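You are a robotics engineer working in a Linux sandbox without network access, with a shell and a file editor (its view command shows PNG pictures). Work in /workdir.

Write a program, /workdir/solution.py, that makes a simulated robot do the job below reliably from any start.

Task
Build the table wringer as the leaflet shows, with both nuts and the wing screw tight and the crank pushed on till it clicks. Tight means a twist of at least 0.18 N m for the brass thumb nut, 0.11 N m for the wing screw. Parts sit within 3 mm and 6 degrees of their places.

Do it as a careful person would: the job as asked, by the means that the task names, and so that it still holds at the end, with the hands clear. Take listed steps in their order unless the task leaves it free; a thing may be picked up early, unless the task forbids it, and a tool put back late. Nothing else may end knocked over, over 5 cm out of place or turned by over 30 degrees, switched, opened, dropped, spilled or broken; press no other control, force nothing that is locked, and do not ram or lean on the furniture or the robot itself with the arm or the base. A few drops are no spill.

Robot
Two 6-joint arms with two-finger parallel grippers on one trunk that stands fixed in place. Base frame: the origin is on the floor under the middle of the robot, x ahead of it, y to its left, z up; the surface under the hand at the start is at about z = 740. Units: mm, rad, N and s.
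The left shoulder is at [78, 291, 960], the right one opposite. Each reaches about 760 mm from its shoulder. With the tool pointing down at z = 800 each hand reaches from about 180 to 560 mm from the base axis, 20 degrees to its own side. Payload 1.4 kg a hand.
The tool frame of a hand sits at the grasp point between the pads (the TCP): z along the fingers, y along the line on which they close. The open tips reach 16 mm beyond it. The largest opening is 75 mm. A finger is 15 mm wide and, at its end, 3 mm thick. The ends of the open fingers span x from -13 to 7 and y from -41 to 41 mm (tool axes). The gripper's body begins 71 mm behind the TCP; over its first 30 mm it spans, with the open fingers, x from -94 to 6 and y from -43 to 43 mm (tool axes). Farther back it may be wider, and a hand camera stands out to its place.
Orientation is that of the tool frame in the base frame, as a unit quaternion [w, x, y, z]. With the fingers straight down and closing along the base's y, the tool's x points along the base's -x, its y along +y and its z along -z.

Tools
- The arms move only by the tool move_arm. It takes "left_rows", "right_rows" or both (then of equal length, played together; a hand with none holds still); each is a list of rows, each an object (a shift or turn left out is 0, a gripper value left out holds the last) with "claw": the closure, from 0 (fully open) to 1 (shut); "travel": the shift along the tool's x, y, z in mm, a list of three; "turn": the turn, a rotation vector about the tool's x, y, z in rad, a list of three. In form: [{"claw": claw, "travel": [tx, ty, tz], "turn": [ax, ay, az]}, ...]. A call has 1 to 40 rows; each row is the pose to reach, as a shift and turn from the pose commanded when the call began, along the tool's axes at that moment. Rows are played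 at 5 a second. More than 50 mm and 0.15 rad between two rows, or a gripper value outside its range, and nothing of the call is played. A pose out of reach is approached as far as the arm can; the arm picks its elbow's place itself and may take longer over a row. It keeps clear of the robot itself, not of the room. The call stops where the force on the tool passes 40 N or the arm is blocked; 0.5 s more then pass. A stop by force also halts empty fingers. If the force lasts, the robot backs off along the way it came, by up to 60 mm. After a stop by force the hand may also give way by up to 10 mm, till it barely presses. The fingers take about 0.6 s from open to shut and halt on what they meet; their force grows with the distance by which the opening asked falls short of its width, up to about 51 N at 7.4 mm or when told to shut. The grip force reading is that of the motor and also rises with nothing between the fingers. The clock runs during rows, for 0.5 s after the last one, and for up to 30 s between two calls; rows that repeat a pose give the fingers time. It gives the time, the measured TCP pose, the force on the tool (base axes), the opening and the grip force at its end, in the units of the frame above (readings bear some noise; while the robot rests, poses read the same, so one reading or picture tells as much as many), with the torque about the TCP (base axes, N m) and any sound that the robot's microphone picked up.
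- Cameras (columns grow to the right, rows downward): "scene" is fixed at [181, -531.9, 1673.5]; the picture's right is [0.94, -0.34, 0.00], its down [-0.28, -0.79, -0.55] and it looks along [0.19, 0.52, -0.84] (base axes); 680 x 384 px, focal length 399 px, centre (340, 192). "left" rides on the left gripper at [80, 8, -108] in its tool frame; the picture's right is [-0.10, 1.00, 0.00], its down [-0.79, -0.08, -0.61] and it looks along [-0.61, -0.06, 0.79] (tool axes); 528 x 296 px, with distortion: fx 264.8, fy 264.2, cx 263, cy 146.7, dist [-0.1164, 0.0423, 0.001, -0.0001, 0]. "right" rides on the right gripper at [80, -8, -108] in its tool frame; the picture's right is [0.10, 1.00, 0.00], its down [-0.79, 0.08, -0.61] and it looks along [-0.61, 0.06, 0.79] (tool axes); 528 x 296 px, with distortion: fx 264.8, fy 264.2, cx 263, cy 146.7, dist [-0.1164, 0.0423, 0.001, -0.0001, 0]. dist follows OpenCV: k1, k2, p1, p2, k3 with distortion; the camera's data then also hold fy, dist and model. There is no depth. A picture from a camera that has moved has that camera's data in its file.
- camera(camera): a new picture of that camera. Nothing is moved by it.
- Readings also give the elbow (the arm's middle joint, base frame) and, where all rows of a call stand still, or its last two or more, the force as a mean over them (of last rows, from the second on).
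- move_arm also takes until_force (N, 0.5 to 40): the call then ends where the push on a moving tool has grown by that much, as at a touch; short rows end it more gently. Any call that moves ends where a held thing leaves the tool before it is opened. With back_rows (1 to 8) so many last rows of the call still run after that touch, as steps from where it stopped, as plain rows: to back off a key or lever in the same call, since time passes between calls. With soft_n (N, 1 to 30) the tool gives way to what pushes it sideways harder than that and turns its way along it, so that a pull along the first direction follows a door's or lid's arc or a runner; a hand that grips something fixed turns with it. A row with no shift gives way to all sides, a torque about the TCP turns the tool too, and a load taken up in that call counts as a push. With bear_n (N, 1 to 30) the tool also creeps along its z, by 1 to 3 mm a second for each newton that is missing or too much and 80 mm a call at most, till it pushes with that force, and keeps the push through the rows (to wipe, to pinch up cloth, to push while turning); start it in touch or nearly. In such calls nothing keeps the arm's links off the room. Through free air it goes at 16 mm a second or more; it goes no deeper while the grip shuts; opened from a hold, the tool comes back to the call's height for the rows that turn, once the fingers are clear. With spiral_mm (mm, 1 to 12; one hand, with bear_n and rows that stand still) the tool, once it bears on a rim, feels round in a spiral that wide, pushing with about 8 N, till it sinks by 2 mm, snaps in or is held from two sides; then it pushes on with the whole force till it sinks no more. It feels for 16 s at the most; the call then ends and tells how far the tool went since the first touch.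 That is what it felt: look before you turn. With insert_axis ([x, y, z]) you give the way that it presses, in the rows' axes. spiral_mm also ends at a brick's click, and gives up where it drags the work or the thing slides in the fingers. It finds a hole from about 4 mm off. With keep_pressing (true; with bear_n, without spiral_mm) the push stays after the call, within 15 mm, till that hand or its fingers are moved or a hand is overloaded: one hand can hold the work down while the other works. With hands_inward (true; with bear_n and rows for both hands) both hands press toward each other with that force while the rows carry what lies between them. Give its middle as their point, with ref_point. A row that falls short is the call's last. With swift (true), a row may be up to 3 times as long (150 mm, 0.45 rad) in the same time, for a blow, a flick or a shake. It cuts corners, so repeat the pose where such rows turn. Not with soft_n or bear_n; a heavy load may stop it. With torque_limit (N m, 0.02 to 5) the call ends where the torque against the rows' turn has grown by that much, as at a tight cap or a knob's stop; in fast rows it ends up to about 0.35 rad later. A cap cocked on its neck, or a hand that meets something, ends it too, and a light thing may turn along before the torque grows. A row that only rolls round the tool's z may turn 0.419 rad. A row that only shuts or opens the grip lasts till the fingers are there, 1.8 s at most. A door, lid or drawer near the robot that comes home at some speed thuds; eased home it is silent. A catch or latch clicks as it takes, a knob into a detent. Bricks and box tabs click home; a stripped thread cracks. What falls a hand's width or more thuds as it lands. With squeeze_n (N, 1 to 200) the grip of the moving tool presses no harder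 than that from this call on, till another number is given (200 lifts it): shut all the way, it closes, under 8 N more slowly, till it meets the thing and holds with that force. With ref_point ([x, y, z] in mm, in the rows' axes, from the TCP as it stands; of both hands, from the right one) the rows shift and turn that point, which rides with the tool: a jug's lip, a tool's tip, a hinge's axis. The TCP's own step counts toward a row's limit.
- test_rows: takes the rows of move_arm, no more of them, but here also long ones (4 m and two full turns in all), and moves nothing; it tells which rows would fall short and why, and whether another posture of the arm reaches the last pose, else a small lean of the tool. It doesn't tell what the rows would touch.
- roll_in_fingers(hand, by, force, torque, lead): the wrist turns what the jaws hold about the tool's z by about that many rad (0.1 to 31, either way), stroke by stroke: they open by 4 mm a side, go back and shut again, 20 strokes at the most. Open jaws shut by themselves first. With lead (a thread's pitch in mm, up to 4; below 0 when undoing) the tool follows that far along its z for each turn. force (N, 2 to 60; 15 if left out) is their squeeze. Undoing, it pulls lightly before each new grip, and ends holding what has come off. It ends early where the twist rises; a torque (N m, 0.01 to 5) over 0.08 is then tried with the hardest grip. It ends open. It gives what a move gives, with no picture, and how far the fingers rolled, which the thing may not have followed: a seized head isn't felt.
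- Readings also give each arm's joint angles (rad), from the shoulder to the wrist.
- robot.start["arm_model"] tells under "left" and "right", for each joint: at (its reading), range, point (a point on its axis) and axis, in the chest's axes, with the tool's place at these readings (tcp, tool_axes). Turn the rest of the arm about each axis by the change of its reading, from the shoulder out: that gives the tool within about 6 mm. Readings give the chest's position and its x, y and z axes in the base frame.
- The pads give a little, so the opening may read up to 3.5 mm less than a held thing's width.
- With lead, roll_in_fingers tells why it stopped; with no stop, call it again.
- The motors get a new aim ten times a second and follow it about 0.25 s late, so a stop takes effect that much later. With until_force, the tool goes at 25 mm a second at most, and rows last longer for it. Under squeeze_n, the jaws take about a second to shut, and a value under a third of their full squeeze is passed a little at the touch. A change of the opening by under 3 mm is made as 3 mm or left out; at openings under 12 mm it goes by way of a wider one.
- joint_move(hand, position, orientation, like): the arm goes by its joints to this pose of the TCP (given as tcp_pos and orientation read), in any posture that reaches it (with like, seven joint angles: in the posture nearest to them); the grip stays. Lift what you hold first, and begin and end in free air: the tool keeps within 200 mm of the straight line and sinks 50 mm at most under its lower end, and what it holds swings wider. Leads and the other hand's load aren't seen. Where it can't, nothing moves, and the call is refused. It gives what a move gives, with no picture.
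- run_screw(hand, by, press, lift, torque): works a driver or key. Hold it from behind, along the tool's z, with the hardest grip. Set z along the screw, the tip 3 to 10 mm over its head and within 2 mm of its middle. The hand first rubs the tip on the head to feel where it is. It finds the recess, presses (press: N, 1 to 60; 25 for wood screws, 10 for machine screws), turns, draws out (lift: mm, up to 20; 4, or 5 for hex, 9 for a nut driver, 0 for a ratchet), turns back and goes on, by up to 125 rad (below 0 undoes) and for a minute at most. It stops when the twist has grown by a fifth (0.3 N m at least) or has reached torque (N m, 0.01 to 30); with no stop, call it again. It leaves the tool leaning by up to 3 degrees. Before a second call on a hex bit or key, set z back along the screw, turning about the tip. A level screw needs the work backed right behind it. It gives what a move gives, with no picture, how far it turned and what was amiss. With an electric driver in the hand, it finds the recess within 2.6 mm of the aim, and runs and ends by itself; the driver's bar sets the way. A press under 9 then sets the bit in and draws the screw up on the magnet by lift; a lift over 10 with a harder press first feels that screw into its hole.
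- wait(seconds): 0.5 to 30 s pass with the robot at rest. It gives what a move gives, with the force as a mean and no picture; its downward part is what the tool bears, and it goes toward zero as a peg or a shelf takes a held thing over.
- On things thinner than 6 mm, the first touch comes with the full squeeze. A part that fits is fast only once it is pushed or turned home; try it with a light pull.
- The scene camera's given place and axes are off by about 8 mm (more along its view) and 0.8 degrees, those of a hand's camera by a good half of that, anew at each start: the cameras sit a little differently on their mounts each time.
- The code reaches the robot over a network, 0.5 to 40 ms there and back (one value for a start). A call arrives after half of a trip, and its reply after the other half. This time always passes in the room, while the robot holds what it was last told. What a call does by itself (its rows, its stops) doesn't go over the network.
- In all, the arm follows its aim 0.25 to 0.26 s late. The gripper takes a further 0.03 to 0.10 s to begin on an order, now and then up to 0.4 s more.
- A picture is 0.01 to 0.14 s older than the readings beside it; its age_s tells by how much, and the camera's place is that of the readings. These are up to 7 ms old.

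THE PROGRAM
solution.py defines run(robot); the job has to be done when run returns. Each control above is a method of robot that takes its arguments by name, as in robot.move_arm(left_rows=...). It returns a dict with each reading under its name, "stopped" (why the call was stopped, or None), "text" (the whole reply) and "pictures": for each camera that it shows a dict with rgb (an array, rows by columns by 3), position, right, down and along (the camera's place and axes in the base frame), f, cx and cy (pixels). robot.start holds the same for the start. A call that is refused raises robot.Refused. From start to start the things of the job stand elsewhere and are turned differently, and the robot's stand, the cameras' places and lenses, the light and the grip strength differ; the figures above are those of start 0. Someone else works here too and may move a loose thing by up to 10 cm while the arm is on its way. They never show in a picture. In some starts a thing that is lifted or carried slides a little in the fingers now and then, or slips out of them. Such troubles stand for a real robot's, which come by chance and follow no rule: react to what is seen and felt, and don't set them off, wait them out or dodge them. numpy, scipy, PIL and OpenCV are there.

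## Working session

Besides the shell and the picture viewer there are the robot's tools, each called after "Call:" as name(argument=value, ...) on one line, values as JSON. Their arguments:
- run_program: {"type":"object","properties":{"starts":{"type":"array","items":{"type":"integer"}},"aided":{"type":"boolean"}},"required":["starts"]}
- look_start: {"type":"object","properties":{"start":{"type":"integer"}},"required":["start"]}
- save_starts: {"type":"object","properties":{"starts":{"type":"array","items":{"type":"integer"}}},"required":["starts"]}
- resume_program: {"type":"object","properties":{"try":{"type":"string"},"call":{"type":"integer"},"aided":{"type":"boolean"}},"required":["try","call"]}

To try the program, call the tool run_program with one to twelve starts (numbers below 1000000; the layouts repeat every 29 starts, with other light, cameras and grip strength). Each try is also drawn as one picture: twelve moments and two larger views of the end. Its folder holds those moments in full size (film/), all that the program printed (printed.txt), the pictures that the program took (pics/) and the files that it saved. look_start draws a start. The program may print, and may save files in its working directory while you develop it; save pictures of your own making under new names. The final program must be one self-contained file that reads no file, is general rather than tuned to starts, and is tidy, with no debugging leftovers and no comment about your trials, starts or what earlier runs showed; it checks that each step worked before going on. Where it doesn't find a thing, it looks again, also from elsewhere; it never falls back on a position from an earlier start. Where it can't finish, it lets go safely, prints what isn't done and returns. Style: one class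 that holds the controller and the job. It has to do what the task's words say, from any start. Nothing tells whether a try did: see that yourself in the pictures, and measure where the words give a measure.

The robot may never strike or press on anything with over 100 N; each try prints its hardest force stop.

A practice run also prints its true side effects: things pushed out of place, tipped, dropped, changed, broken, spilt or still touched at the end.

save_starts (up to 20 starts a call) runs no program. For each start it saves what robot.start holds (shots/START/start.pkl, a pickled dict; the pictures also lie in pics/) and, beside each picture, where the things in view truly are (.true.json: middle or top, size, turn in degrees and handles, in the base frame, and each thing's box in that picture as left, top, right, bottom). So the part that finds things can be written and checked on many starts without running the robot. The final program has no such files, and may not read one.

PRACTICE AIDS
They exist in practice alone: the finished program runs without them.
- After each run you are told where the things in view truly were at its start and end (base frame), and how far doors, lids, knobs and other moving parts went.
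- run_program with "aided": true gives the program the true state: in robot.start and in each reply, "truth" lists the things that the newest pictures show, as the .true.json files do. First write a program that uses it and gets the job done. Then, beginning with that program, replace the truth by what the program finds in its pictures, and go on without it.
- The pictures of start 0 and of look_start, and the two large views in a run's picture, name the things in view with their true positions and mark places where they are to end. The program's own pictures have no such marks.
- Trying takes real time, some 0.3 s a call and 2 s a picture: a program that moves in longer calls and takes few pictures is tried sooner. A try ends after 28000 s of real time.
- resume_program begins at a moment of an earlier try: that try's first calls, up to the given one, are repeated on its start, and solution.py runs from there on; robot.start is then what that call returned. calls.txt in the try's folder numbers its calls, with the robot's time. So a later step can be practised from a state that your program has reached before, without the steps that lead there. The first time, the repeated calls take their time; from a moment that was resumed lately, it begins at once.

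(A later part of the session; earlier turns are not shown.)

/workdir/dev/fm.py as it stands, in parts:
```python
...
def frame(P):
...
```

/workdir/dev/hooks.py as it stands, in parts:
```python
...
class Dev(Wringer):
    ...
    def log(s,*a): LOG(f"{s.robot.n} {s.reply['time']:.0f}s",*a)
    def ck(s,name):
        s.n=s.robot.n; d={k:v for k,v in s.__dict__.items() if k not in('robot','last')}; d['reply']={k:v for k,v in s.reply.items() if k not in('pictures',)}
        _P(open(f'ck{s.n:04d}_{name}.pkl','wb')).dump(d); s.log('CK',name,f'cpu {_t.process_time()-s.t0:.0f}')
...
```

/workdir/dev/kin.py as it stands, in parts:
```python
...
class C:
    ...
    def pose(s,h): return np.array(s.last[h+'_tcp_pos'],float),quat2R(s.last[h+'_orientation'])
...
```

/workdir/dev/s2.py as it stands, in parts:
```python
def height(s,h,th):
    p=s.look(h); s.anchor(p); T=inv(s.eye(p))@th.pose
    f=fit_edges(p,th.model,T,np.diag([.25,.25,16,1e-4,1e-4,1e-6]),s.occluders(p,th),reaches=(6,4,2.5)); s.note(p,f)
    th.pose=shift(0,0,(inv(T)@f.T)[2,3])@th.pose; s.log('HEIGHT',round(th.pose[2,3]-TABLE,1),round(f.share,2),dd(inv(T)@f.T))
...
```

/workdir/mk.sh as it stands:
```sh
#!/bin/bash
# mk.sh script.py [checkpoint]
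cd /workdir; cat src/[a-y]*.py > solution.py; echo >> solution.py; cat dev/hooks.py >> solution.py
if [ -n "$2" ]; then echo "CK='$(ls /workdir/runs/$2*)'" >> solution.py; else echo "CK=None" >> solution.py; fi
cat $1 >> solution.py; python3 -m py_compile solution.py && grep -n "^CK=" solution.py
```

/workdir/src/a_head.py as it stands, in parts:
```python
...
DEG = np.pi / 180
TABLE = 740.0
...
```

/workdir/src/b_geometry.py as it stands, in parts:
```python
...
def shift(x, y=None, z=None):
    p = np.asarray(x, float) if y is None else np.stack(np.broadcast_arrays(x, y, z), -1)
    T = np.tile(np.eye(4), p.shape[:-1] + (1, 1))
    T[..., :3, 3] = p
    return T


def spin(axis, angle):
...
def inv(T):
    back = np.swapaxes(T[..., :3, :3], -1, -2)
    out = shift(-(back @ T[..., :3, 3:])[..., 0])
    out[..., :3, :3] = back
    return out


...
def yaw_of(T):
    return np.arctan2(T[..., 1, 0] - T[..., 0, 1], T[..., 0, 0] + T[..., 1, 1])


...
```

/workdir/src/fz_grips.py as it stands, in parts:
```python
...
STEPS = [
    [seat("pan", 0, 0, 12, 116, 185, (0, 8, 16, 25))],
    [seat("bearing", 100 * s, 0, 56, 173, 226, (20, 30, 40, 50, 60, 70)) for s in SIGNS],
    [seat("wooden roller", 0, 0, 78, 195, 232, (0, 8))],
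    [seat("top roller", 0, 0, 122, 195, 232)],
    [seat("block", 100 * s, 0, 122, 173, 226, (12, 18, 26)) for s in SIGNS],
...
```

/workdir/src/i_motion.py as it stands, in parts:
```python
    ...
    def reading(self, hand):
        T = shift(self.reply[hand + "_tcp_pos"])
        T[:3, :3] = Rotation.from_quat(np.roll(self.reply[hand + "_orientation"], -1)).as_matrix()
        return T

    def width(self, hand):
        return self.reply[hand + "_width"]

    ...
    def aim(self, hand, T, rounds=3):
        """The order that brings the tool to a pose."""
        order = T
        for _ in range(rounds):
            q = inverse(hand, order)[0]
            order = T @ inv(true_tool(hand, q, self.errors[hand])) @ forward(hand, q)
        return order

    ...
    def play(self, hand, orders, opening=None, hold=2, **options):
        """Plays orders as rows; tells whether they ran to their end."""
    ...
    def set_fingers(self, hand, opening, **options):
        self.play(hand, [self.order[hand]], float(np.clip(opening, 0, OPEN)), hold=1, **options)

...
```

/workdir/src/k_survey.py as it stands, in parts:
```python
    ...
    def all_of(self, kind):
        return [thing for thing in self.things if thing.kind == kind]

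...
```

```bash
cd /workdir && cat src/j_plan.py src/k_survey.py src/l_hands.py
```

```text
    # -- choosing grips, and ways to bring a part from one place to another ---------------------

    @staticmethod
    def resting(thing, pose, cost=0.0):
        """A place from which a thing is lifted, or on which it is set down."""
        poses = pose @ ALIKE.get(thing.kind, HALF_TURNS)
        return Record(pose=pose, poses=poses, ends=poses, cost=cost, costs=np.zeros(len(poses)),
                      way=np.outer((0, 15, 35, 55), (0, 0, 1)), slack=10, allowed=True, rated=None)

    def seating(self, spot):
        """The place of a part in the frame."""
        pose, axis = self.frame.pose @ spot.pose, self.frame.pose[:3, :3] @ spot.axis
        turns = {"screw": ANY_TURN, "crank": spin("x", np.arange(24) * 15 * DEG)}.get(
            spot.kind, ALIKE.get(spot.kind, HALF_TURNS))
        k, drop = grid(range(len(turns)), spot.drops)
        ends = pose @ turns[k]
        way = np.outer(np.linspace(0, spot.free, int(spot.free / 18) + 2), axis)
        allowed = GRIPS["screw"].tilts == 0 if spot.kind == "screw" else True
        return Record(pose=pose, poses=shift(np.outer(drop, axis)) @ ends, ends=ends, cost=0.0,
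                      costs=drop / 30, way=way, slack=6, allowed=allowed, rated=None)

    @staticmethod
    def backed(tools, mm):
        """Tool poses drawn back upward, as far as that is square to the fingers' closing."""
        across = tools[..., :3, 1]
        return shift(mm * unit((0, 0, 1) - across * across[..., 2:])) @ tools

    def rate(self, thing, place, exact=True):
        """Finds what each grip costs at a place, for each hand, and in which of its poses."""
        grip, kept = GRIPS[thing.kind], (thing.pose, thing.hand)
        thing.pose, thing.hand = place.pose, None
        drop = norm(place.poses[:, :3, 3] - place.ends[:, :3, 3])[:, None]
        share = np.maximum(1 - drop / np.maximum(norm(place.way), 1e-6), 0)
        tools = (shift(share[..., None] * place.way) @ place.poses[:, None])[:, None] @ grip.poses[:, None]
        costs = []
        for hand in HANDS:
            ends = np.stack([tools[:, :, 0], tools[:, :, -1], self.backed(tools[:, :, 0], 35)])
            margin = self.reach(hand, ends).min(0)
            cost = np.where((margin > 0.04) & place.allowed, place.costs[:, None] + grip.costs / 2
                            + 2 * np.maximum(1 - margin / 0.2, 0) ** 2, np.inf)
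            if exact:
                self.add_clearance(hand, thing, tools, cost, grip.width + place.slack)
            else:
                low = apply(tools[:, :, 0], hand_balls(hand, round(grip.width))[::3, :3])[..., 2].min(-1)
                cost[low < TABLE + 2] = np.inf
            costs.append(cost)
        thing.pose, thing.hand = kept
        place.rated, place.best, place.exact = np.min(costs, 1), np.argmin(costs, 1), exact
        return place

    def add_clearance(self, hand, thing, tools, cost, opening):
        """Adds a cost for lack of room, wherever that may decide between the poses of a grip."""
        done = np.zeros(cost.shape, bool)
        while True:
            best = cost.argmin(0), np.arange(cost.shape[1])
            todo = ~done[best] & np.isfinite(cost[best])
            if not todo.any():
                return
            pick = best[0][todo], best[1][todo]
            paths = np.concatenate([tools[pick], *(self.backed(tools[pick][:, :1], mm)
                                                   for mm in (15, 35))], 1)
            gap = self.clearance(hand, paths[:, 0], opening, [thing], alone=True)
            gap[self.clearance(hand, paths[:, 0], opening, alone=True) < 1] = 0
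            clear = gap > 1.5
            if clear.any():
                rest = self.clearance(hand, paths[clear, 1:].reshape(-1, 4, 4), opening, [thing], alone=True)
                gap[clear] = np.minimum(gap[clear], rest.reshape(clear.sum(), -1).min(1))
            cost[pick] += np.where(gap > 1.5, 3 * np.maximum(1 - gap / 7, 0) ** 2, np.inf)
            done[pick] = True

    def free_spots(self, thing, keep_clear=(), room=22):
        """Poses on the table where a thing has room, with the room that it has there."""
        folds = FOLDS.get(thing.kind, 2)
        turns = np.arange(0, 2 * np.pi / folds - 0.01, 30 * DEG) if folds else [0]
        x, y, yaw = grid(np.arange(190, 640, 30), np.arange(-600, 601, 30), turns)
        lying = LYING.get(thing.kind, np.eye(4))
        poses = flat(x, y, yaw) @ shift(-apply(lying, thing.model.middle) * (1, 1, 0)) @ lying
        skin = apply(poses, thing.model.points[::len(thing.model.points) // 40 + 1])
        skin[..., 2] = TABLE + 8
        good = (apply_planes(self.table, skin) < 0).all(1)
        poses, skin = poses[good], skin[good]
        gap = self.gaps(skin, [thing]).min(1)
        for pose, model in keep_clear:
            inside = distance(model, apply(inv(pose), skin).reshape(-1, 3)).reshape(len(skin), -1)
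            gap = np.minimum(gap, inside.min(1) + room)
        return poses[gap > room], gap[gap > room]

    def stopovers(self, thing, goal):
        """Places on which a thing may be set down to be gripped anew."""
        poses, gap = self.free_spots(thing)
        xy = apply(poses, thing.model.middle)[:, :2]
        spans = np.array([norm(xy - shoulder(hand)[:2]) for hand in HANDS])
        places, taken = [], np.zeros(len(poses), bool)
        for wish in (spans.max(0), abs(spans[0] - 330), abs(spans[1] - 330)) * 3:
            k = np.argmin(np.where(taken, np.inf, wish - 2 * np.minimum(gap, 45)))
            here = (norm(xy - xy[k]) < 1) & ~taken
            places += [self.resting(thing, pose, 0.5) for pose in poses[here]]
            taken |= norm(xy - xy[k]) < 50
        return places

    def plan(self, thing, goal):
        """The legs (hand, grip, from, to) that bring a thing to a place at the least cost."""
        places = [self.rate(thing, self.resting(thing, thing.pose)), self.rate(thing, goal)]
        if not np.isfinite(goal.rated).any() or not np.isfinite(places[0].rated).any():
            raise Setback(f"no grip on the {thing.kind} is within reach")
        if (places[0].rated + goal.rated).min() > 4:
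            places += [self.rate(thing, place, False) for place in self.stopovers(thing, goal)]
        while True:
            rated = np.array([place.rated.ravel() + place.cost for place in places])
            legs = rated[:, None] + rated + 2
            before = dijkstra(legs.min(-1), indices=0, return_predecessors=True)[1]
            if before[1] < 0:
                raise Setback(f"no grips lead the {thing.kind} to its place")
            chain = [1]
            while chain[0]:
                chain.insert(0, before[chain[0]])
            if all(places[k].exact for k in chain):
                break
            for k in chain:
                if not places[k].exact:
                    self.rate(thing, places[k])
        found = []
        for a, b in zip(chain, chain[1:]):
            side, k = np.unravel_index(legs[a, b].argmin(), goal.rated.shape)
            found.append(Record(hand=HANDS[side], grip=GRIPS[thing.kind].poses[k], cost=legs[a, b].min(),
                                start=places[a], first=places[a].best[side, k],
                                end=places[b], last=places[b].best[side, k]))
        return found

    # -- looking round --------------------------------------------------------------------------

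    def learn_cameras(self):
        """Finds how each camera sits on its hand, from pictures of the fingers."""
        rows = {}
        for hand in HANDS:
            goal = pointing(hand, *VIEWS[0])
            steps = untwist(inv(self.order[hand]) @ between(self.order[hand], goal, 12))
            rows[hand + "_rows"] = [{"travel": v[:3].tolist(), "turn": v[3:].tolist()} for v in steps]
            self.order[hand] = goal
        self.call("move_arm", **rows)
        shots = {hand: [] for hand in HANDS}
        for opening in (50, 25, 5):
            rows = [{"claw": 1 - opening / OPEN}] * 2
            self.call("move_arm", left_rows=rows, right_rows=rows)
            for hand in HANDS:
                pic = picture(self.robot.camera(camera=hand)["pictures"][hand])
                shots[hand].append((pic, self.width(hand), inv(self.reading(hand)) @ pic.given))
                self.opening[hand] = opening
        for hand in HANDS:
            given = np.array([shot[2] for shot in shots[hand]])
            self.given[hand] = given[0] @ twist(np.median(untwist(inv(given[0]) @ given), 0))
            self.mount[hand] = fit_mount(hand, [shot[:2] for shot in shots[hand]])[0]
            self.lens[hand] = shots[hand][0][0]

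    def survey(self):
        """Finds the frame and all the other things."""
        pics = []
        for hand in HANDS:
            for view in VIEWS:
                self.go(hand, pointing(hand, *view))
                pics.append(self.look(hand))
            self.go(hand, PARKED[hand])
        self.find_frame(pics)
        self.collect(pics)
        x, y = grid(np.arange(170, 730, 20), np.arange(-720, 721, 20))
        cells = np.stack([x, y, TABLE + 8 + 0 * x], 1)
        weights = np.exp(-((y - self.frame.pose[1, 3] + 100) / 520) ** 4)
        weights *= self.gaps(cells[None])[0] > 8
        self.comb(cells, weights, pics, 14)
        corners = np.concatenate([apply(t.pose, t.model.corners)[:, :2] for t in self.things])
        self.table = ConvexHull(corners).equations

    def find_frame(self, pics):
        model, found = SHAPES["frame"], []
        for pic in pics:
            for pose in self.guesses(pic, self.free_pixels(pic), "frame", []):
                fit = fit_edges(pic, model, inv(self.eye(pic)) @ pose,
                                np.diag([225] * 3 + [0.0025, 0.0025, 0.01]), reaches=(8, 5, 3, 2.5))
                found.append(((fit.share - 0.7) * fit.count, pose, pic))
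        found = sorted((f for f in found if f[0] > 0), key=lambda f: -f[0])
        if not found:
            raise Setback("the frame is not to be seen")
        self.frame = self.add_thing("frame", found[0][1], (25, 0.12))
        left = list({id(pic): pic for pic in [f[2] for f in found] + pics}.values())
        for rounds in range(2):
            left = [pic for pic in left if not self.locate(pic, self.frame, 0.65).good]
            self.face(self.frame, pics)

    def face(self, thing, pics):
        """Turns a thing end for end if the pictures agree better with that."""
        poses = thing.pose @ HALF_TURNS
        votes = np.zeros(2)
        for pic, k in product(pics, (0, 1)):
            fit = fit_edges(pic, thing.model, inv(self.eye(pic)) @ poses[k],
                            np.diag([1] * 3 + [1e-4] * 3), self.occluders(pic, thing), reaches=(2.5,))
            votes[k] += (fit.share - 0.6) * fit.count
        thing.pose = poses[votes.argmax()]

    def missing(self, group):
        counts = {kind: count - sum(t.kind == kind and not t.lost for t in self.things)
                  for kind, count in group.items()}
        return {kind: count for kind, count in counts.items() if count > 0}

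    def collect(self, pics):
        """Takes in those of the missing things that these pictures show."""
        for group in GROUPS:
            for kind, pose in self.find(self.missing(group), pics) if self.missing(group) else ():
                thing = next((t for t in self.things if t.kind == kind and t.lost), None)
                thing = thing or self.add_thing(kind, pose)
                thing.pose, thing.lost = pose, False
                self.doubt(thing, 6, 0.08)
                for pic in pics:
                    self.locate(pic, thing, 0.7)
                if kind == "wooden roller":
                    self.face(thing, pics)
        rollers = [t for t in self.things if "roller" in t.kind]
        if len(rollers) == 2 and not self.all_of("cradle"):
            x, y, _ = (rollers[0].pose[:3, 3] + rollers[1].pose[:3, 3]) / 2
            self.add_thing("cradle", flat(x, y, yaw_of(rollers[0].pose)), (4, 0.02))

    def all_of(self, kind):
        return [thing for thing in self.things if thing.kind == kind]

    def sight(self, hand, eyes, points, exact=True):
        """How closely cameras at these poses see each of some points; 0 where it is hidden."""
        lens = self.lens[hand]
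        lens.hidden = hand_mask(lens, self.mount[hand], self.opening[hand])
        seen = apply(inv(eyes), points)
        inner = (abs(project(lens, seen) - lens.centre) < lens.centre - 22).all(-1)
        near = np.minimum(260 / norm(seen), 1.3) ** 2 * (in_view(lens, seen) & inner)
        for eye, row in zip(eyes, near) if exact else ():
            for thing in self.things:
                if not (thing.hand or thing.lost) and thing.model.radius > 60 and row.any():
                    back, shown = inv(thing.pose), np.flatnonzero(row)
                    start = apply(back, eye[:3, 3])
                    rays = apply(back, points[shown]) - start
                    row[shown] *= (1 - cast(thing.model, start, rays)[0]) * norm(rays) < 3
        return near

    def viewpoint(self, points, weights, hands=HANDS):
        """The hand and the pose from which some points are seen best."""
        best, count = (0, None, None), 500
        for hand in hands:
            targets = points[self.random.choice(len(points), count, p=weights / weights.sum())]
            yaw, tilt, lean, away = self.random.uniform((-2, -0.3, -0.4, 190), (2, 0.9, 0.4, 380),
                                                        (count, 4)).T
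            heading = np.arctan2(*(targets - shoulder(hand))[:, 1::-1].T)
            turns = (spin("z", heading) @ spin("y", -tilt) @ spin("x", lean) @ spin("z", yaw) @ DOWN)
            line = self.mount[hand][:3, 3] + np.outer(away, (-0.42, 0, 0.91))
            tools = shift(targets) @ turns @ shift(-line)
            tools = tools[self.reach(hand, tools) > 0.12]
            effort = 1 + norm(tools[:, :3, 3] - self.tool(hand)[:3, 3]) / 1500
            merit = self.sight(hand, tools @ self.mount[hand], points, False) @ weights / effort
            order = np.argsort(-merit)[:60]
            if len(order):
                order = order[self.clearance(hand, tools[order], self.opening[hand], alone=True) > 25][:16]
            for k in order:
                merit = self.sight(hand, tools[[k]] @ self.mount[hand], points)[0] @ weights / effort[k]
                best = max(best, (merit, hand, tools[k]), key=lambda b: b[0])
        return best[1:]

    def comb(self, cells, weights, pics, tries):
        """Takes more pictures of the likely cells till nothing is missing."""
        def discount(pic):
            weights[:] *= np.exp(-2.5 * self.sight(pic.hand, self.eye(pic)[None], cells)[0])

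        for pic in pics:
            discount(pic)
        for _ in range(tries):
            if not any(map(self.missing, GROUPS)):
                return
            hand, tool = self.viewpoint(cells, weights)
            if hand:
                self.travel(hand, tool, 5)
                pics = pics[-16:] + [self.look(hand)]
                self.anchor(pics[-1])
                self.collect(pics[-1:])
                discount(pics[-1])
        lacking = [kind for group in GROUPS for kind in self.missing(group)]
        if lacking:
            raise Setback("not found: " + ", ".join(lacking))

    def anchor(self, pic):
        """Corrects the arm's errors by the frame, if the picture shows it."""
        return self.locate(pic, self.frame, 0.6)

    # -- picking up and putting down ------------------------------------------------------------

    def approach(self, hand, target, tolerance=1.2, tries=3, step=4.0):
        """Goes slowly to a pose, and makes up for what the readings say is missing."""
        if not self.move(hand, target, step, hold=1):
            raise Setback(f"the {hand} hand was stopped: {self.reply['stopped']}")
        for _ in range(tries):
            miss = target[:3, 3] - self.tool(hand)[:3, 3]
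            if norm(miss) < tolerance:
                break
            self.play(hand, [shift(0.6 * miss * min(1, 4 / norm(miss))) @ self.order[hand]], hold=1)

    def pick(self, thing, leg):
        hand, width = leg.hand, GRIPS[thing.kind].width
        turn = inv(leg.start.pose) @ leg.start.poses[leg.first]

        def target():
            return thing.pose @ turn @ leg.grip

        openings = np.minimum(width + np.array([24, 17, 10]), OPEN)
        room = [self.clearance(hand, np.array([target(), self.backed(target(), 20)]), w, [thing]).min()
                for w in openings]
        opening = openings[np.argmax(np.minimum(room, 5))]
        self.travel(hand, self.backed(target(), 40), opening)
        self.settle(hand)
        pic = self.look(hand)
        if not self.locate(pic, thing, 0.65).good:
            raise Setback(f"the {thing.kind} is not where it was")
        self.move(hand, self.backed(target(), 16), 12, hold=0)
        self.approach(hand, target(), 1.8, 2)
        self.set_fingers(hand, 0)
        if not width - 4.5 < self.width(hand) < width + 2.5:
            self.set_fingers(hand, opening)
            self.move(hand, self.backed(target(), 40), 10)
            raise Setback(f"the grip on the {thing.kind} missed")
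        held = inv(self.tool(hand)) @ thing.pose @ turn
        slip = untwist(held @ leg.grip) * (1, 0, 1, 0, 1, 0)
        thing.held = thing.gripped = twist(slip) @ inv(leg.grip)
        thing.hand, self.load[hand] = hand, thing
        self.move(hand, shift(leg.start.way[1:]) @ target(), [8] + [20] * (len(leg.start.way) - 2))
        self.check_load(hand, self.look(hand))

    def check_load(self, hand, pic):
        """Finds how the thing sits in the fingers."""
        thing, back = self.load[hand], inv(self.mount[hand])
        J = untwist(inv(thing.gripped) @ twist(1e-4 * np.eye(6)) @ thing.gripped).T / 1e-4
        spread = J @ np.diag(np.array([1.5, 0.3, 1.2, 0.012, 0.04, 0.012]) ** 2) @ J.T
        fit = fit_edges(pic, thing.model, back @ thing.gripped, spread, start=back @ thing.held,
                        reaches=(5, 3, 2.5))
        if fit.share > 0.6:
            thing.held = self.mount[hand] @ fit.T
        return fit

    def let_go(self, hand, pose, slack, doubt=(2.0, 0.03)):
        """Opens the fingers and draws back; the thing is then expected at a pose."""
        thing = self.load[hand]
        self.set_fingers(hand, self.width(hand) + slack + 2)
        thing.pose, thing.hand, self.load[hand] = pose, None, None
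        self.doubt(thing, *doubt)
        tool = self.truly(hand, self.order[hand])
        self.move(hand, [self.backed(tool, 14), self.backed(tool, 38)], [6, 15], hold=1)

    def set_down(self, thing, leg):
        hand, place = leg.hand, leg.end
        target = place.poses[leg.last] @ inv(thing.held)
        self.travel(hand, shift(place.way[-1]) @ target)
        self.settle(hand)
        self.check_load(hand, self.look(hand))
        target = place.poses[leg.last] @ inv(thing.held)
        self.move(hand, shift(0, 0, 12) @ target, 12, hold=0)
        self.move(hand, shift(0, 0, -1) @ target, 4, hold=1)
        self.let_go(hand, place.pose, 10, (3, 0.05))
        self.locate(self.look(hand), thing)

    def line_up(self, thing, leg, spot, height):
        """Holds a part so far from its seat, by what the camera shows of both."""
        hand, turn = leg.hand, inv(leg.end.pose) @ leg.end.ends[leg.last]

        def target(mm):
            return self.frame.pose @ shift(mm * spot.axis) @ spot.pose @ turn @ inv(thing.held)

        self.travel(hand, target(spot.free))
        for mm in (height, height) if spot.free - height > 20 else (height,):
            self.settle(hand)
            pic = self.look(hand)
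            self.check_load(hand, pic)
            self.anchor(pic)
            if self.gap_to(hand, target(mm), spot) > 16:
                self.move(hand, [target(self.gap_to(hand, target(0), spot)), target(mm + 10)], 14, hold=0)
            self.approach(hand, target(mm), 0.9)
        return target

    def gap_to(self, hand, tool, spot):
        """How far the tool is short of a pose, along the way into a seat."""
        return (self.tool(hand) - tool)[:3, 3] @ self.frame.pose[:3, :3] @ spot.axis
```

```bash
cd /workdir && cat dev/hooks.py dev/off.py dev/s1.py dev/s2.py dev/s3.py dev/s4.py dev/fmap.py dev/fmap2.py
```

```text
# development hooks, appended to the concatenated source
import pickle as _pk, time as _t, os as _os, traceback as _tb, glob as _glob
np.set_printoptions(suppress=True,precision=1,linewidth=200)
class _Count:
    def __init__(s,r,n): s._r=r; s.n=n; s.Refused=r.Refused; s.start=r.start; s.truth=None
    def __getattr__(s,k):
        f=getattr(s._r,k)
        def g(**a):
            s.n+=1; r=f(**a); s.truth=r.get('truth') or s.truth; return r
        return g
class _P(_pk.Pickler):
    def persistent_id(s,o):
        if isinstance(o,Record):
            for k,m in SHAPES.items():
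                if o is m: return k
            for i,st in enumerate(STEPS):
                for j,m in enumerate(st):
                    if o is m: return (i,j)
class _U(_pk.Unpickler):
    def persistent_load(s,k): return SHAPES[k] if isinstance(k,str) else STEPS[k[0]][k[1]]
def LOG(*a):
    with open('log.txt','a') as f: print(*a,file=f)
def dd(T): v=untwist(T); return f'{v[:3]} {v[3:]/DEG}'
class Dev(Wringer):
    def __init__(s,robot,ck=None):
        s.npic=0; s.last=None
        if ck:
            s.__dict__.update(_U(open(ck,'rb')).load()); s.robot=_Count(robot,s.n); s.npic=0
        else: super().__init__(_Count(robot,0))
        s.t0=_t.process_time()
    def log(s,*a): LOG(f"{s.robot.n} {s.reply['time']:.0f}s",*a)
    def ck(s,name):
        s.n=s.robot.n; d={k:v for k,v in s.__dict__.items() if k not in('robot','last')}; d['reply']={k:v for k,v in s.reply.items() if k not in('pictures',)}
        _P(open(f'ck{s.n:04d}_{name}.pkl','wb')).dump(d); s.log('CK',name,f'cpu {_t.process_time()-s.t0:.0f}')
    def call(s,c,**a):
        r=super().call(c,**a); t=r['text']
        if r['stopped'] or c!='move_arm' or 'reach' in t or 'hear' in t or 'sound' in t.lower(): s.log('  >',c,r['stopped'],'|',' '.join(l for l in t.split('\n') if not l.startswith(('left_','right_','chest','time:')))[:420])
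        return r
    def flush(s):
        pic=s.last
        if pic is None: return
        s.last=None; im=cv2.resize((255*(pic.rgb/255.)**.8).astype('u1'),None,fx=2,fy=2,interpolation=cv2.INTER_CUBIC)
        for f in pic.fits:
            if f.count:
                for u,ok in zip(f.uv,f.edges.found): cv2.circle(im,tuple((((u+.5)*2-.5)*16).astype(int)),12,(0,255,255) if ok else (255,0,255),-1,cv2.LINE_AA,4)
        cv2.putText(im,f'{pic.n} {pic.hand}',(4,20),0,.6,(255,0,255),2); _os.makedirs('ov',exist_ok=True); cv2.imwrite(f'ov/{pic.n:04d}.jpg',im[...,::-1],[1,90])
        _P(open(f'ov/{pic.n:04d}.pkl','wb')).dump(dict(pic={**{k:v for k,v in vars(pic).items() if k not in('odds','fits','rgb')},'rgb':pic.rgb.astype('u1')},state=pic.state))
    def snap(s): 
        import copy
        return dict(things=[copy.copy(t) for t in s.things],errors=copy.deepcopy(s.errors),cov=s.cov.astype('f4'),mount=s.mount,seen_at=dict(s.seen_at),truth=s.robot.truth)
    def look(s,h):
        s.flush(); p=super().look(h); p.fits=[]; p.n=s.robot.n; p.state=s.snap(); s.last=p; return p
    def note(s,pic,f):
        if f.count: f.uv=project(pic,apply(f.T,f.edges.points)); pic.fits.append(f)
    def measure(s,pic,th,*a,**k):
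        T0=inv(s.eye(pic))@th.pose; f=super().measure(pic,th,*a,**k); s.note(pic,f)
        if s.table is not None: s.log(f'  meas {pic.n} {th.kind} share {f.share:.2f} n {f.count:.0f} sur {f.surprise:.0f} {"" if f.good else "BAD"}',dd(inv(T0)@f.T))
        return f
    def check_load(s,h,pic,*a,**k):
        th=s.load[h]; g=th.gripped; f=super().check_load(h,pic,*a,**k); s.note(pic,f); s.log(f'  load {pic.n} {th.kind} share {f.share:.2f} n {f.count:.0f} w {s.width(h)}',dd(th.held@inv(g))); return f
    def plan(s,th,goal,*a,**k):
        t=_t.process_time(); L=super().plan(th,goal,*a,**k); g=GRIPS[th.kind]
        for l in L:
            k=norm((g.poses-l.grip).reshape(-1,16)).argmin(); s.log(f'PLAN {th.kind} {l.hand} cost {l.cost:.1f} tilt {g.tilts[k]} lean {g.leans[k]} at',apply(l.grip,[0,0,9]),l.start.pose[:3,3],'->',l.end.poses[l.last][:3,3],f'cpu {_t.process_time()-t:.1f}')
        return L
    def approach(s,h,T,*a,**k):
        n=s.robot.n; r=super().approach(h,T,*a,**k); s.log(f'  appr calls {s.robot.n-n} miss',(s.tool(h)-T)[:3,3],'F',s.reply[h+'_force']); return r
    def route(s,h,g,*a,**k):
        t=_t.process_time(); r=super().route(h,g,*a,**k); t=_t.process_time()-t
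        if t>1 or r is None: s.log(f'  route cpu {t:.1f} rows',None if r is None else len(r))
        return r
    def dump(s):
        for t in s.things: s.log('   ',t.kind,apply(t.pose,t.model.middle),round(yaw_of(t.pose)/DEG),'lost' if t.lost else '')
def run(robot):
    s=Dev(robot,CK)
    try: script(s)
    except Exception: LOG(_tb.format_exc()); print(_tb.format_exc()[-600:]); s.ck('crash')
    s.flush()
"""offline helpers"""
import sys,pickle,glob,time,json; sys.path.insert(0,'/workdir/dev')
exec(''.join(open(f).read() for f in sorted(glob.glob('/workdir/src/[a-y]*.py'))))
from sheet import sheet
np.set_printoptions(suppress=True,precision=2,linewidth=200)
def qpose(r,h):
    w,x,y,z=r[h+'_orientation']; T=shift(r[h+'_tcp_pos']); T[:3,:3]=Rotation.from_quat([x,y,z,w]).as_matrix(); return T
def blank():
    return Wringer(Record(start={k:v for h in HANDS for k,v in ((h+'_tcp_pos',PARKED[h][:3,3]),(h+'_orientation',np.roll(Rotation.from_matrix(PARKED[h][:3,:3]).as_quat(),1)),(h+'_width',75))}))
def offline(L,fing=None):
    s=blank()
    P=[]
    for h in HANDS:
        S=[p for p in L if p['cam']==h]
        m=np.array([inv(qpose(p['read'],h))@picture(p).given for p in S]); s.given[h]=m[0]@twist(np.median(untwist(inv(m[0])@m),0))
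        s.mount[h],q=fit_mount(h,[(picture(p),p['read'][h+'_width']) for p in S[:8]])
    for p in L:
        if p['cam']=='scene': P.append(None); continue
        h=p['cam']; pic=picture(p); pic.hand=h; pic.q=inverse(h,pic.given@inv(s.given[h]))[0]; pic.hidden=hand_mask(pic,s.mount[h],p['read'][h+'_width']); pic.tag=p['tag']; pic.raw=p; P.append(pic)
    return s,P
def draw(pic,items,s=3,box=None,gam=.7,mask=False):
    im=(255*(pic.rgb/255.)**gam).astype('u1')
    if mask: im[cv2.morphologyEx(pic.hidden.astype('u1'),cv2.MORPH_GRADIENT,np.ones((2,2)))>0]=(0,255,0)
    im=cv2.resize(im,None,fx=s,fy=s,interpolation=cv2.INTER_CUBIC)
    for i,(M,T) in enumerate(items):
        E=visible_edges(pic,M,T,[o for j,o in enumerate(items) if j!=i])
        for u in E.pixels: cv2.circle(im,tuple((((u+.5)*s-.5)*16).astype(int)),int(5*s),(255,0,255) if i%2==0 else (0,255,255),-1,cv2.LINE_AA,4)
    if box is not None: im=im[int(max(box[1],0)*s):int(box[3]*s),int(max(box[0],0)*s):int(box[2]*s)]
    return im
def crop(pic,M,T,size=330,others=()):
    u=project(pic,apply(T,M.corners)); a=np.clip(u.min(0)-8,0,[510,280]); b=np.clip(u.max(0)+8,a+10,[528,296]); im=draw(pic,[(M,T),*others],4,(*a,*b)); s=size/max(im.shape[:2]); return cv2.resize(im,None,fx=s,fy=s,interpolation=cv2.INTER_AREA)
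exec(open('/workdir/dev/hooks.py').read().split('class Dev')[0].replace('precision=1','precision=2'))
def loadck(pat):
    s=Wringer.__new__(Wringer); s.__dict__.update(_U(open(glob.glob('/workdir/runs/'+pat+'*')[0],'rb')).load()); return s
def script(s):
    s.learn_cameras(); s.survey(); s.dump(); s.ck('survey')
    for k in (6,7):
        spot=min(STEPS[k],key=lambda p:(s.frame.pose@p.pose)[1,3]*-1); th=min(s.all_of(spot.kind),key=lambda t:t.pose[0,3])
        L=s.plan(th,s.seating(spot))
        for l in L[:-1]: s.pick(th,l); s.set_down(th,l)
        l=L[-1]; s.pick(th,l); tg=s.line_up(th,l,spot,spot.touch+4)
        s.move(l.hand,tg(spot.touch-10),3); s.log('gap',s.gap_to(l.hand,tg(spot.touch-10),spot),s.reply[l.hand+'_force']); s.check_load(l.hand,s.look(l.hand))
        if s.gap_to(l.hand,tg(spot.touch-10),spot)>5: s.ck('blocked'); return
        s.move(l.hand,tg(-1),6); s.log('gap',s.gap_to(l.hand,tg(0),spot),s.reply[l.hand+'_force'])
        s.let_go(l.hand,s.frame.pose@spot.pose,6); p=s.look(l.hand); s.anchor(p); s.measure(p,th); s.ck(spot.kind)
def height(s,h,th):
    p=s.look(h); s.anchor(p); T=inv(s.eye(p))@th.pose
    f=fit_edges(p,th.model,T,np.diag([.25,.25,16,1e-4,1e-4,1e-6]),s.occluders(p,th),reaches=(6,4,2.5)); s.note(p,f)
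    th.pose=shift(0,0,(inv(T)@f.T)[2,3])@th.pose; s.log('HEIGHT',round(th.pose[2,3]-TABLE,1),round(f.share,2),dd(inv(T)@f.T))
def script(s):
    spot=STEPS[8][1]; th=min(s.all_of('nut'),key=lambda t:t.pose[0,3])
    goal=s.seating(spot); goal.allowed=GRIPS['nut'].tilts==20
    L=s.plan(th,goal)
    for l in L[:-1]: s.pick(th,l); s.set_down(th,l)
    l=L[-1]; h=l.hand; s.pick(th,l); s.ck('nutheld')
    ang=np.arange(-36,37)*5*DEG; P=s.frame.pose@shift(0,0,17)@spot.pose
    m=s.reach(h,P@spin('z',ang)@l.grip); ok=m>.07; c=ang[m.argmax()]; ang=c+np.arange(-16,17)*5*DEG; ok=s.reach(h,P@spin('z',ang)@l.grip)>.07; a0,a1=ang[ok].max(),ang[ok].min(); s.log('arc',a0/DEG,a1/DEG)
    l.end.ends[l.last]=l.end.pose@spin('z',a0)
    tg=s.line_up(th,l,spot,spot.touch+4)
    s.move(h,tg(spot.touch-9),2); s.log('gap',s.gap_to(h,tg(0),spot)+201,s.reply[h+'_force']); s.check_load(h,s.look(h)); s.ck('nuton')
    held=th.held; z=s.gap_to(h,tg(0),spot)
    def at(a,z): return s.frame.pose@shift(0,0,z)@spot.pose@spin('z',a)@inv(held)
    for k in range(8):
        s.move(h,at(np.linspace(a0,a1,int((a0-a1)/.1)+2),z-2),25,hold=1); s.log('stroke',round(s.gap_to(h,tg(0),spot)+201,1),s.reply[h+'_force'],s.reply[h+'_torque'],s.width(h))
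        s.set_fingers(h,42)
        if th.hand: th.hand=s.load[h]=None; th.pose=s.frame.pose@shift(0,0,z)@spot.pose
        s.move(h,at(np.linspace(a1,a0,int((a0-a1)/.1)+2),z),25,hold=1); height(s,h,th); z=th.pose[2,3]-TABLE-201
        s.set_fingers(h,0,squeeze_n=15)
    s.ck('strokes')
def script(s):
    h='left'
    for yaw in (0,-90,60):
      for z in (770,860,960):
        o=[]
        for y in (-60,0,80,160,240,300,400,480):
            xs=np.arange(330,90,-15); T=np.array([pointing(h,x,y,z,yaw,0) for x in xs]); m=inverse(h,T)[1]
            v=untwist(inv(s.order[h])@T); r=s.robot.test_rows(left_rows=[{'travel':a[:3].tolist(),'turn':a[3:].tolist()} for a in v])
            s.log(yaw,z,y,'ik ok',xs[m>0][[0,-1]] if (m>0).any() else None,r['text'][:330].replace('\n',' '))
exec(open('/workdir/dev/s2.py').read().split('def script')[0])
def script(s):
    spot=STEPS[8][1]; th=max(s.all_of('nut'),key=lambda t:t.pose[2,3]); h='left'; a0,a1=145*DEG,-5*DEG; held=th.held; z=th.pose[2,3]-TABLE-201
    def at(a,z): return s.aim(h,s.frame.pose@shift(0,0,z)@spot.pose@spin('z',a)@inv(held))
    for k in range(17):
        o=''
        for a,b in ((a0,a0-.5),(a0-.5,(a0+a1)/2),((a0+a1)/2,a1)):
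            s.play(h,at(np.linspace(a,b,int((a-b)/.14)+2)[1:],z-1),hold=0); o+=f" {s.reply[h+'_torque'][2]} {yaw_of(s.reading(h)@inv(s.order[h]))/DEG:.1f} |"
        s.log('stroke',k,o,s.reply[h+'_force'],s.reply[h+'_torque'],s.width(h),s.reply[h+'_grasp_force'])
        s.set_fingers(h,42,squeeze_n=200)
        s.play(h,at(np.linspace(a1,a0,11)[1:],z),hold=1,swift=True); s.log('   back',dd(inv(s.order[h])@s.reading(h)))
        if k%3==2: height(s,h,th); z=th.pose[2,3]-TABLE-201; s.ck('st')
        else: z=max(z-.5,0)
        s.set_fingers(h,0,squeeze_n=(10 if k<14 else 15 if k<16 else 20))
    s.ck('strokes')
from off import *
def station(x,y,yaw,v=False):
    s=blank(); s.frame=s.add_thing('frame',flat(x,y,yaw*DEG)); out=[]
    for step in STEPS:
        for spot in step:
            th=s.add_thing(spot.kind,s.frame.pose@spot.pose); pl=s.rate(th,s.seating(spot)); r=pl.rated
            out.append((spot.kind,r.min(1)))
            if v:
                o=''
                for i in(0,1):
                    k=r[i].argmin(); g=GRIPS[spot.kind]; b=pl.best[i,k]
                    o+=f'   {HANDS[i]} {r[i,k]:.1f} '+(f'tilt {g.tilts[k]} lean {g.leans[k]} at {apply(g.poses[k],[0,0,9]).round()} drop {pl.costs[b]*30:.0f} n {np.isfinite(r[i]).sum()}' if np.isfinite(r[i,k]) else '')
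                print(spot.kind,spot.pose[:2,3],o)
    return out
if __name__=='__main__':
    t=time.time(); station(*eval(sys.argv[1]),v=True); print(time.time()-t)
from fmap import *
import multiprocessing as mp
s0=blank()
def arc(P,tilt,depth):
    best=0
    for h in HANDS:
        T=shift(P)@spin('z',np.arange(72)*5*DEG)@spin('y',-tilt*DEG)@DOWN@shift(0,0,-depth)
        ok=np.tile(s0.reach(h,T)>.06,2); r=0
        for o in ok: r=r+1 if o else 0; best=max(best,r)
    return min(best*5,360)
def job(a):
    o=station(*a); F=flat(a[0],a[1],a[2]*DEG)
    return a,o,[[arc(apply(F,(*st,230.5)),t,7) for t in(0,15,30)] for st in STUDS],[arc(apply(F,(0,0,245)),t,9) for t in(0,15,30)]
if __name__=='__main__':
    A=list(product((330,365,400,435),(-200,-140,-80,-20,40,100,160,220,280),range(-90,90,15)))
    pickle.dump(mp.Pool(2).map(job,A,4),open('../tmp/fmap.pkl','wb'))
```

View /workdir/start0/pics/000_scene.png

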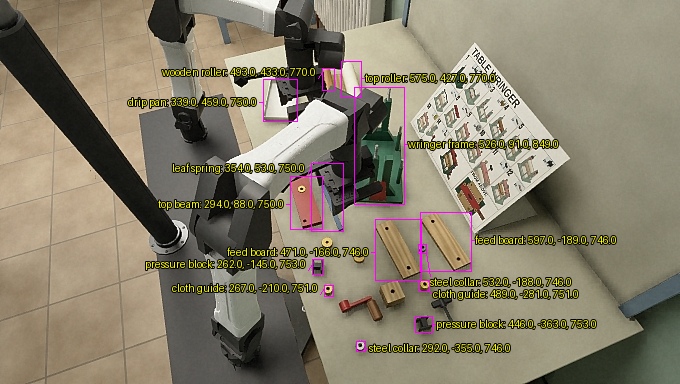

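```bash
cd /workdir && cat runs/021_start21/log.txt | tail -80 | cut -c1-260; ls runs/021_start21; ls tmp
```

```text
177 364s stroke 0  0.09 2.0 | 0.09 2.3 | 0.09 2.2 | [-8.9, 1.4, 0.1] [0.08, 0.12, 0.09] 26.5 10.0
180 368s    back [-2.1 -2.  -2.7] [ 1.1 -0.1  0.6]
184 376s stroke 1  0.08 1.3 | 0.08 2.2 | 0.1 2.1 | [-8.2, 1.3, -0.1] [0.07, 0.08, 0.1] 26.5 9.9
187 380s    back [-1.7 -2.5 -2.9] [1.2 0.1 0.4]
191 388s stroke 2  0.09 2.1 | 0.11 2.3 | 0.09 2.3 | [-8.9, 1.0, -0.7] [0.02, 0.09, 0.09] 26.5 12.1
194 392s    back [-1.6 -1.9 -3.3] [0.9 0.  0.7]
195 392s   meas 195 frame share 1.00 n 10 sur 0 BAD [ 0.   0.1 -0. ] [-0. -0. -0.]
195 392s HEIGHT 203.5 0.83 [ 0.5  0.2 -1.9] [ 0.1  0.2 -0. ]
195 392s CK st cpu 0
199 400s stroke 3  0.08 2.2 | 0.13 2.4 | 0.07 2.3 | [-8.7, 2.0, 0.8] [0.01, 0.08, 0.07] 26.5 10.9
202 404s    back [-1.4 -2.9 -2.6] [1.2 0.2 0.4]
206 412s stroke 4  0.09 2.1 | 0.08 2.2 | 0.08 2.2 | [-7.8, 1.9, -0.2] [0.06, 0.12, 0.08] 26.5 10.4
209 416s    back [-1.5 -1.9 -3.1] [1.2 0.2 0.5]
213 424s stroke 5  0.1 1.9 | 0.11 2.5 | 0.09 2.3 | [-0.7, -0.6, 0.2] [0.05, 0.18, 0.09] 26.5 12.3
216 428s    back [-1.8 -2.4 -2.7] [ 1.3 -0.   0.6]
217 428s   meas 217 frame share 1.00 n 11 sur 0 BAD [0. 0. 0.] [ 0. -0. -0.]
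217 428s HEIGHT 202.2 0.75 [ 0.5  0.2 -1.3] [ 0.1  0.3 -0. ]
217 428s CK st cpu 0
221 436s stroke 6  0.09 2.2 | 0.08 2.1 | 0.25 2.8 | [-8.4, 1.7, 0.2] [0.03, -0.11, 0.25] 26.9 11.5
224 440s    back [-1.4 -1.2 -2. ] [1.1 0.  0.6]
228 449s stroke 7  0.12 0.9 | 0.08 2.2 | 0.13 1.7 | [-8.6, 0.8, 0.2] [0.04, -0.07, 0.13] 26.9 7.6
231 454s    back [-1.8 -1.2 -2.8] [1.2 0.2 0.4]
235 462s stroke 8  0.13 0.9 | 0.07 2.4 | 0.2 2.4 | [-8.6, 1.0, 0.1] [0.04, -0.06, 0.2] 26.9 7.2
238 467s    back [-2.  -1.1 -1.8] [ 1.  -0.   0.6]
239 467s   meas 239 frame share 0.93 n 17 sur 0  [-0.2 -0.2  0.1] [-0.  0.  0.]
239 467s HEIGHT 201.5 0.77 [ 0.4  0.1 -0.7] [ 0.1  0.3 -0. ]
239 467s CK st cpu 0
243 475s stroke 9  0.16 2.4 | 0.13 0.8 | 0.15 1.0 | [-7.1, -0.7, 0.0] [0.02, 0.05, 0.15] 26.5 9.0
246 479s    back [-1.1 -1.1 -3. ] [ 1.2 -0.1  0.5]
250 488s stroke 10  0.2 1.1 | 0.08 0.6 | 0.04 2.0 | [-8.6, -0.4, 0.2] [0.02, 0.04, 0.04] 26.9 6.2
253 492s    back [-1.3 -0.7 -3. ] [0.7 0.3 0.3]
257 500s stroke 11  0.22 1.3 | 0.14 2.6 | 0.08 1.3 | [7.3, -2.2, 3.7] [0.04, 0.01, 0.08] 26.9 6.2
260 505s    back [-1.9 -1.8 -2.6] [1.  0.1 0.6]
261 505s   meas 261 frame share 0.93 n 17 sur 0  [-0.1 -0.1  0.1] [-0.  0.  0.]
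261 505s HEIGHT 201.5 0.78 [0.4 0.1 0.1] [ 0.1  0.3 -0. ]
261 505s CK st cpu 0
265 513s stroke 12  0.21 1.2 | 0.14 2.4 | 0.07 1.0 | [-7.2, -0.3, 0.1] [0.04, -0.02, 0.07] 26.5 6.9
268 518s    back [-1.3 -1.1 -2.8] [ 1.2 -0.1  0.4]
272 526s stroke 13  0.24 1.4 | 0.14 2.6 | 0.08 1.5 | [-10.1, 2.1, 0.5] [0.07, 0.0, 0.08] 26.9 8.5
275 530s    back [-1.4 -1.1 -2.9] [0.6 0.2 0.2]
279 538s stroke 14  0.16 1.1 | 0.13 2.5 | 0.07 2.1 | [-8.9, 0.6, -0.4] [-0.02, 0.05, 0.07] 26.9 6.9
282 542s    back [-0.6 -1.9 -3.1] [ 1.  -0.   0.5]
283 542s   meas 283 frame share 0.93 n 17 sur 0  [-0.2 -0.1  0.2] [-0. -0.  0.]
283 542s HEIGHT 201.6 0.77 [0.4 0.1 0.1] [ 0.2  0.2 -0. ]
283 542s CK st cpu 1
287 550s stroke 15  0.28 3.1 | 0.15 2.8 | 0.13 2.3 | [-8.5, 0.9, -0.7] [0.02, 0.01, 0.13] 26.9 12.3
290 554s    back [-1.3 -0.9 -3. ] [ 1.2 -0.1  0.5]
294 562s stroke 16  0.23 3.0 | 0.13 2.6 | 0.09 2.3 | [-8.7, 2.0, 0.4] [0.05, 0.06, 0.09] 26.9 13.2
297 566s    back [-1.2 -1.3 -2.5] [1.3 0.1 0.5]
298 568s CK strokes cpu 1
calls.txt
ck0195_st.pkl
ck0217_st.pkl
ck0239_st.pkl
ck0261_st.pkl
ck0283_st.pkl
ck0298_strokes.pkl
film
film.png
log.txt
ov
pics
printed.txt
solution.py
a.png
b.png
c.png
d.png
d1.txt
fmap.pkl
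fobs.pkl
p21.pkl
wire.pkl
```

```bash
cd /workdir && cat > dev/s5.py <<'EOF'
exec(open('/workdir/dev/s2.py').read().split('def script')[0])
def script(s):
    spot=STEPS[8][1]; th=max(s.all_of('nut'),key=lambda t:t.pose[2,3]); h='left'; a0,a1=145*DEG,-5*DEG; held=th.held; z=th.pose[2,3]-TABLE-201
    def at(a,z): return s.aim(h,s.frame.pose@shift(0,0,z)@spot.pose@spin('z',a)@inv(held))
    for k in range(3):
        s.set_fingers(h,0,squeeze_n=200)
        for a in np.arange(a0,a1,-.1):
            s.play(h,[at(a,z-1)],hold=0); s.log('step',k,round(a/DEG),f"{yaw_of(s.reading(h)@inv(s.order[h]))/DEG:.1f}",s.reply[h+'_torque'][2],s.reply[h+'_force'],s.reply[h+'_torque'],s.width(h),s.reply[h+'_grasp_force'])
        s.set_fingers(h,42,squeeze_n=200)
        s.play(h,at(np.linspace(a1,a0,11)[1:],z),hold=1,swift=True); height(s,h,th); z=th.pose[2,3]-TABLE-201; s.ck('st')
EOF
./mk.sh dev/s5.py 021_start21/ck0217
```

```text
1754:CK='/workdir/runs/021_start21/ck0217_st.pkl'
```

Call:
resume_program(try="021_start21", call=217)

```text
start 21: the program ran to its end; ended at 465 s after 47 calls; force stops 0; side effects: mg nut0 is still touched; picture: runs/022_start21/film.png
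truly, at the start (base frame, mm): wringer frame middle [419.0, 57.0, 849.0], turned -91.0 degrees; drip pan middle [268.0, 479.0, 750.0], turned -177.0 degrees; bronze bearing middle [446.0, 225.0, 751.0], turned -62.0 degrees; pressure block middle [318.0, -142.0, 753.0], turned -71.0 degrees; bronze bearing middle [587.0, 146.0, 751.0], turned -21.0 degrees; pressure block middle [235.0, -387.0, 753.0], turned -5.0 degrees; wooden roller middle [421.0, 444.0, 770.0], turned -3.0 degrees; top roller middle [503.0, 449.0, 770.0], turned 177.0 degrees; leaf spring middle [294.0, 130.0, 750.0], turned -90.0 degrees; top beam middle [234.0, 245.0, 750.0], turned -95.0 degrees; steel collar middle [421.0, -321.0, 746.0], turned -27.0 degrees; feed board middle [420.0, -165.0, 746.0], turned -88.0 degrees; cloth guide middle [506.0, -299.0, 751.0], turned -73.0 degrees; steel collar middle [188.0, -5.0, 746.0], turned 85.0 degrees; feed board middle [547.0, -410.0, 746.0], turned -127.0 degrees; cloth guide middle [575.0, 2.0, 751.0], turned -126.0 degrees
truly, at the end (base frame, mm): wringer frame middle [419.0, 57.0, 849.0], turned -91.0 degrees; drip pan middle [268.0, 479.0, 750.0], turned -177.0 degrees; bronze bearing middle [446.0, 225.0, 751.0], turned -62.0 degrees; pressure block middle [318.0, -142.0, 753.0], turned -71.0 degrees; bronze bearing middle [587.0, 146.0, 751.0], turned -21.0 degrees; pressure block middle [235.0, -387.0, 753.0], turned -5.0 degrees; wooden roller middle [421.0, 444.0, 770.0], turned -3.0 degrees; top roller middle [503.0, 449.0, 770.0], turned 177.0 degrees; leaf spring middle [294.0, 130.0, 750.0], turned -90.0 degrees; top beam middle [419.0, 52.0, 926.0], turned -91.0 degrees; steel collar middle [421.0, -321.0, 746.0], turned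 -27.0 degrees; feed board middle [420.0, -165.0, 746.0], turned -88.0 degrees; cloth guide middle [506.0, -299.0, 751.0], turned -73.0 degrees; steel collar middle [437.0, 151.0, 938.0], turned -10.0 degrees; feed board middle [547.0, -410.0, 746.0], turned -127.0 degrees; cloth guide middle [575.0, 2.0, 751.0], turned -126.0 degrees
.py", line 1711, in call
    r=super().call(c,**a); t=r['text']
  File "solution.py", line 1095, in call
    self.reply = getattr(self.robot, control)(**arguments)
                 ~~~~~~~~~~~~~~~~~~~~~~~~~~~~^^^^^^^^^^^^^
  File "solution.py", line 1684, in g
    s.n+=1; r=f(**a); s.truth=r.get('truth') or s.truth; return r
              ~^^^^^
           ~~~~~~~~~~~~^^
Refused: row 1 steps farther than a row can; nothing moved
```

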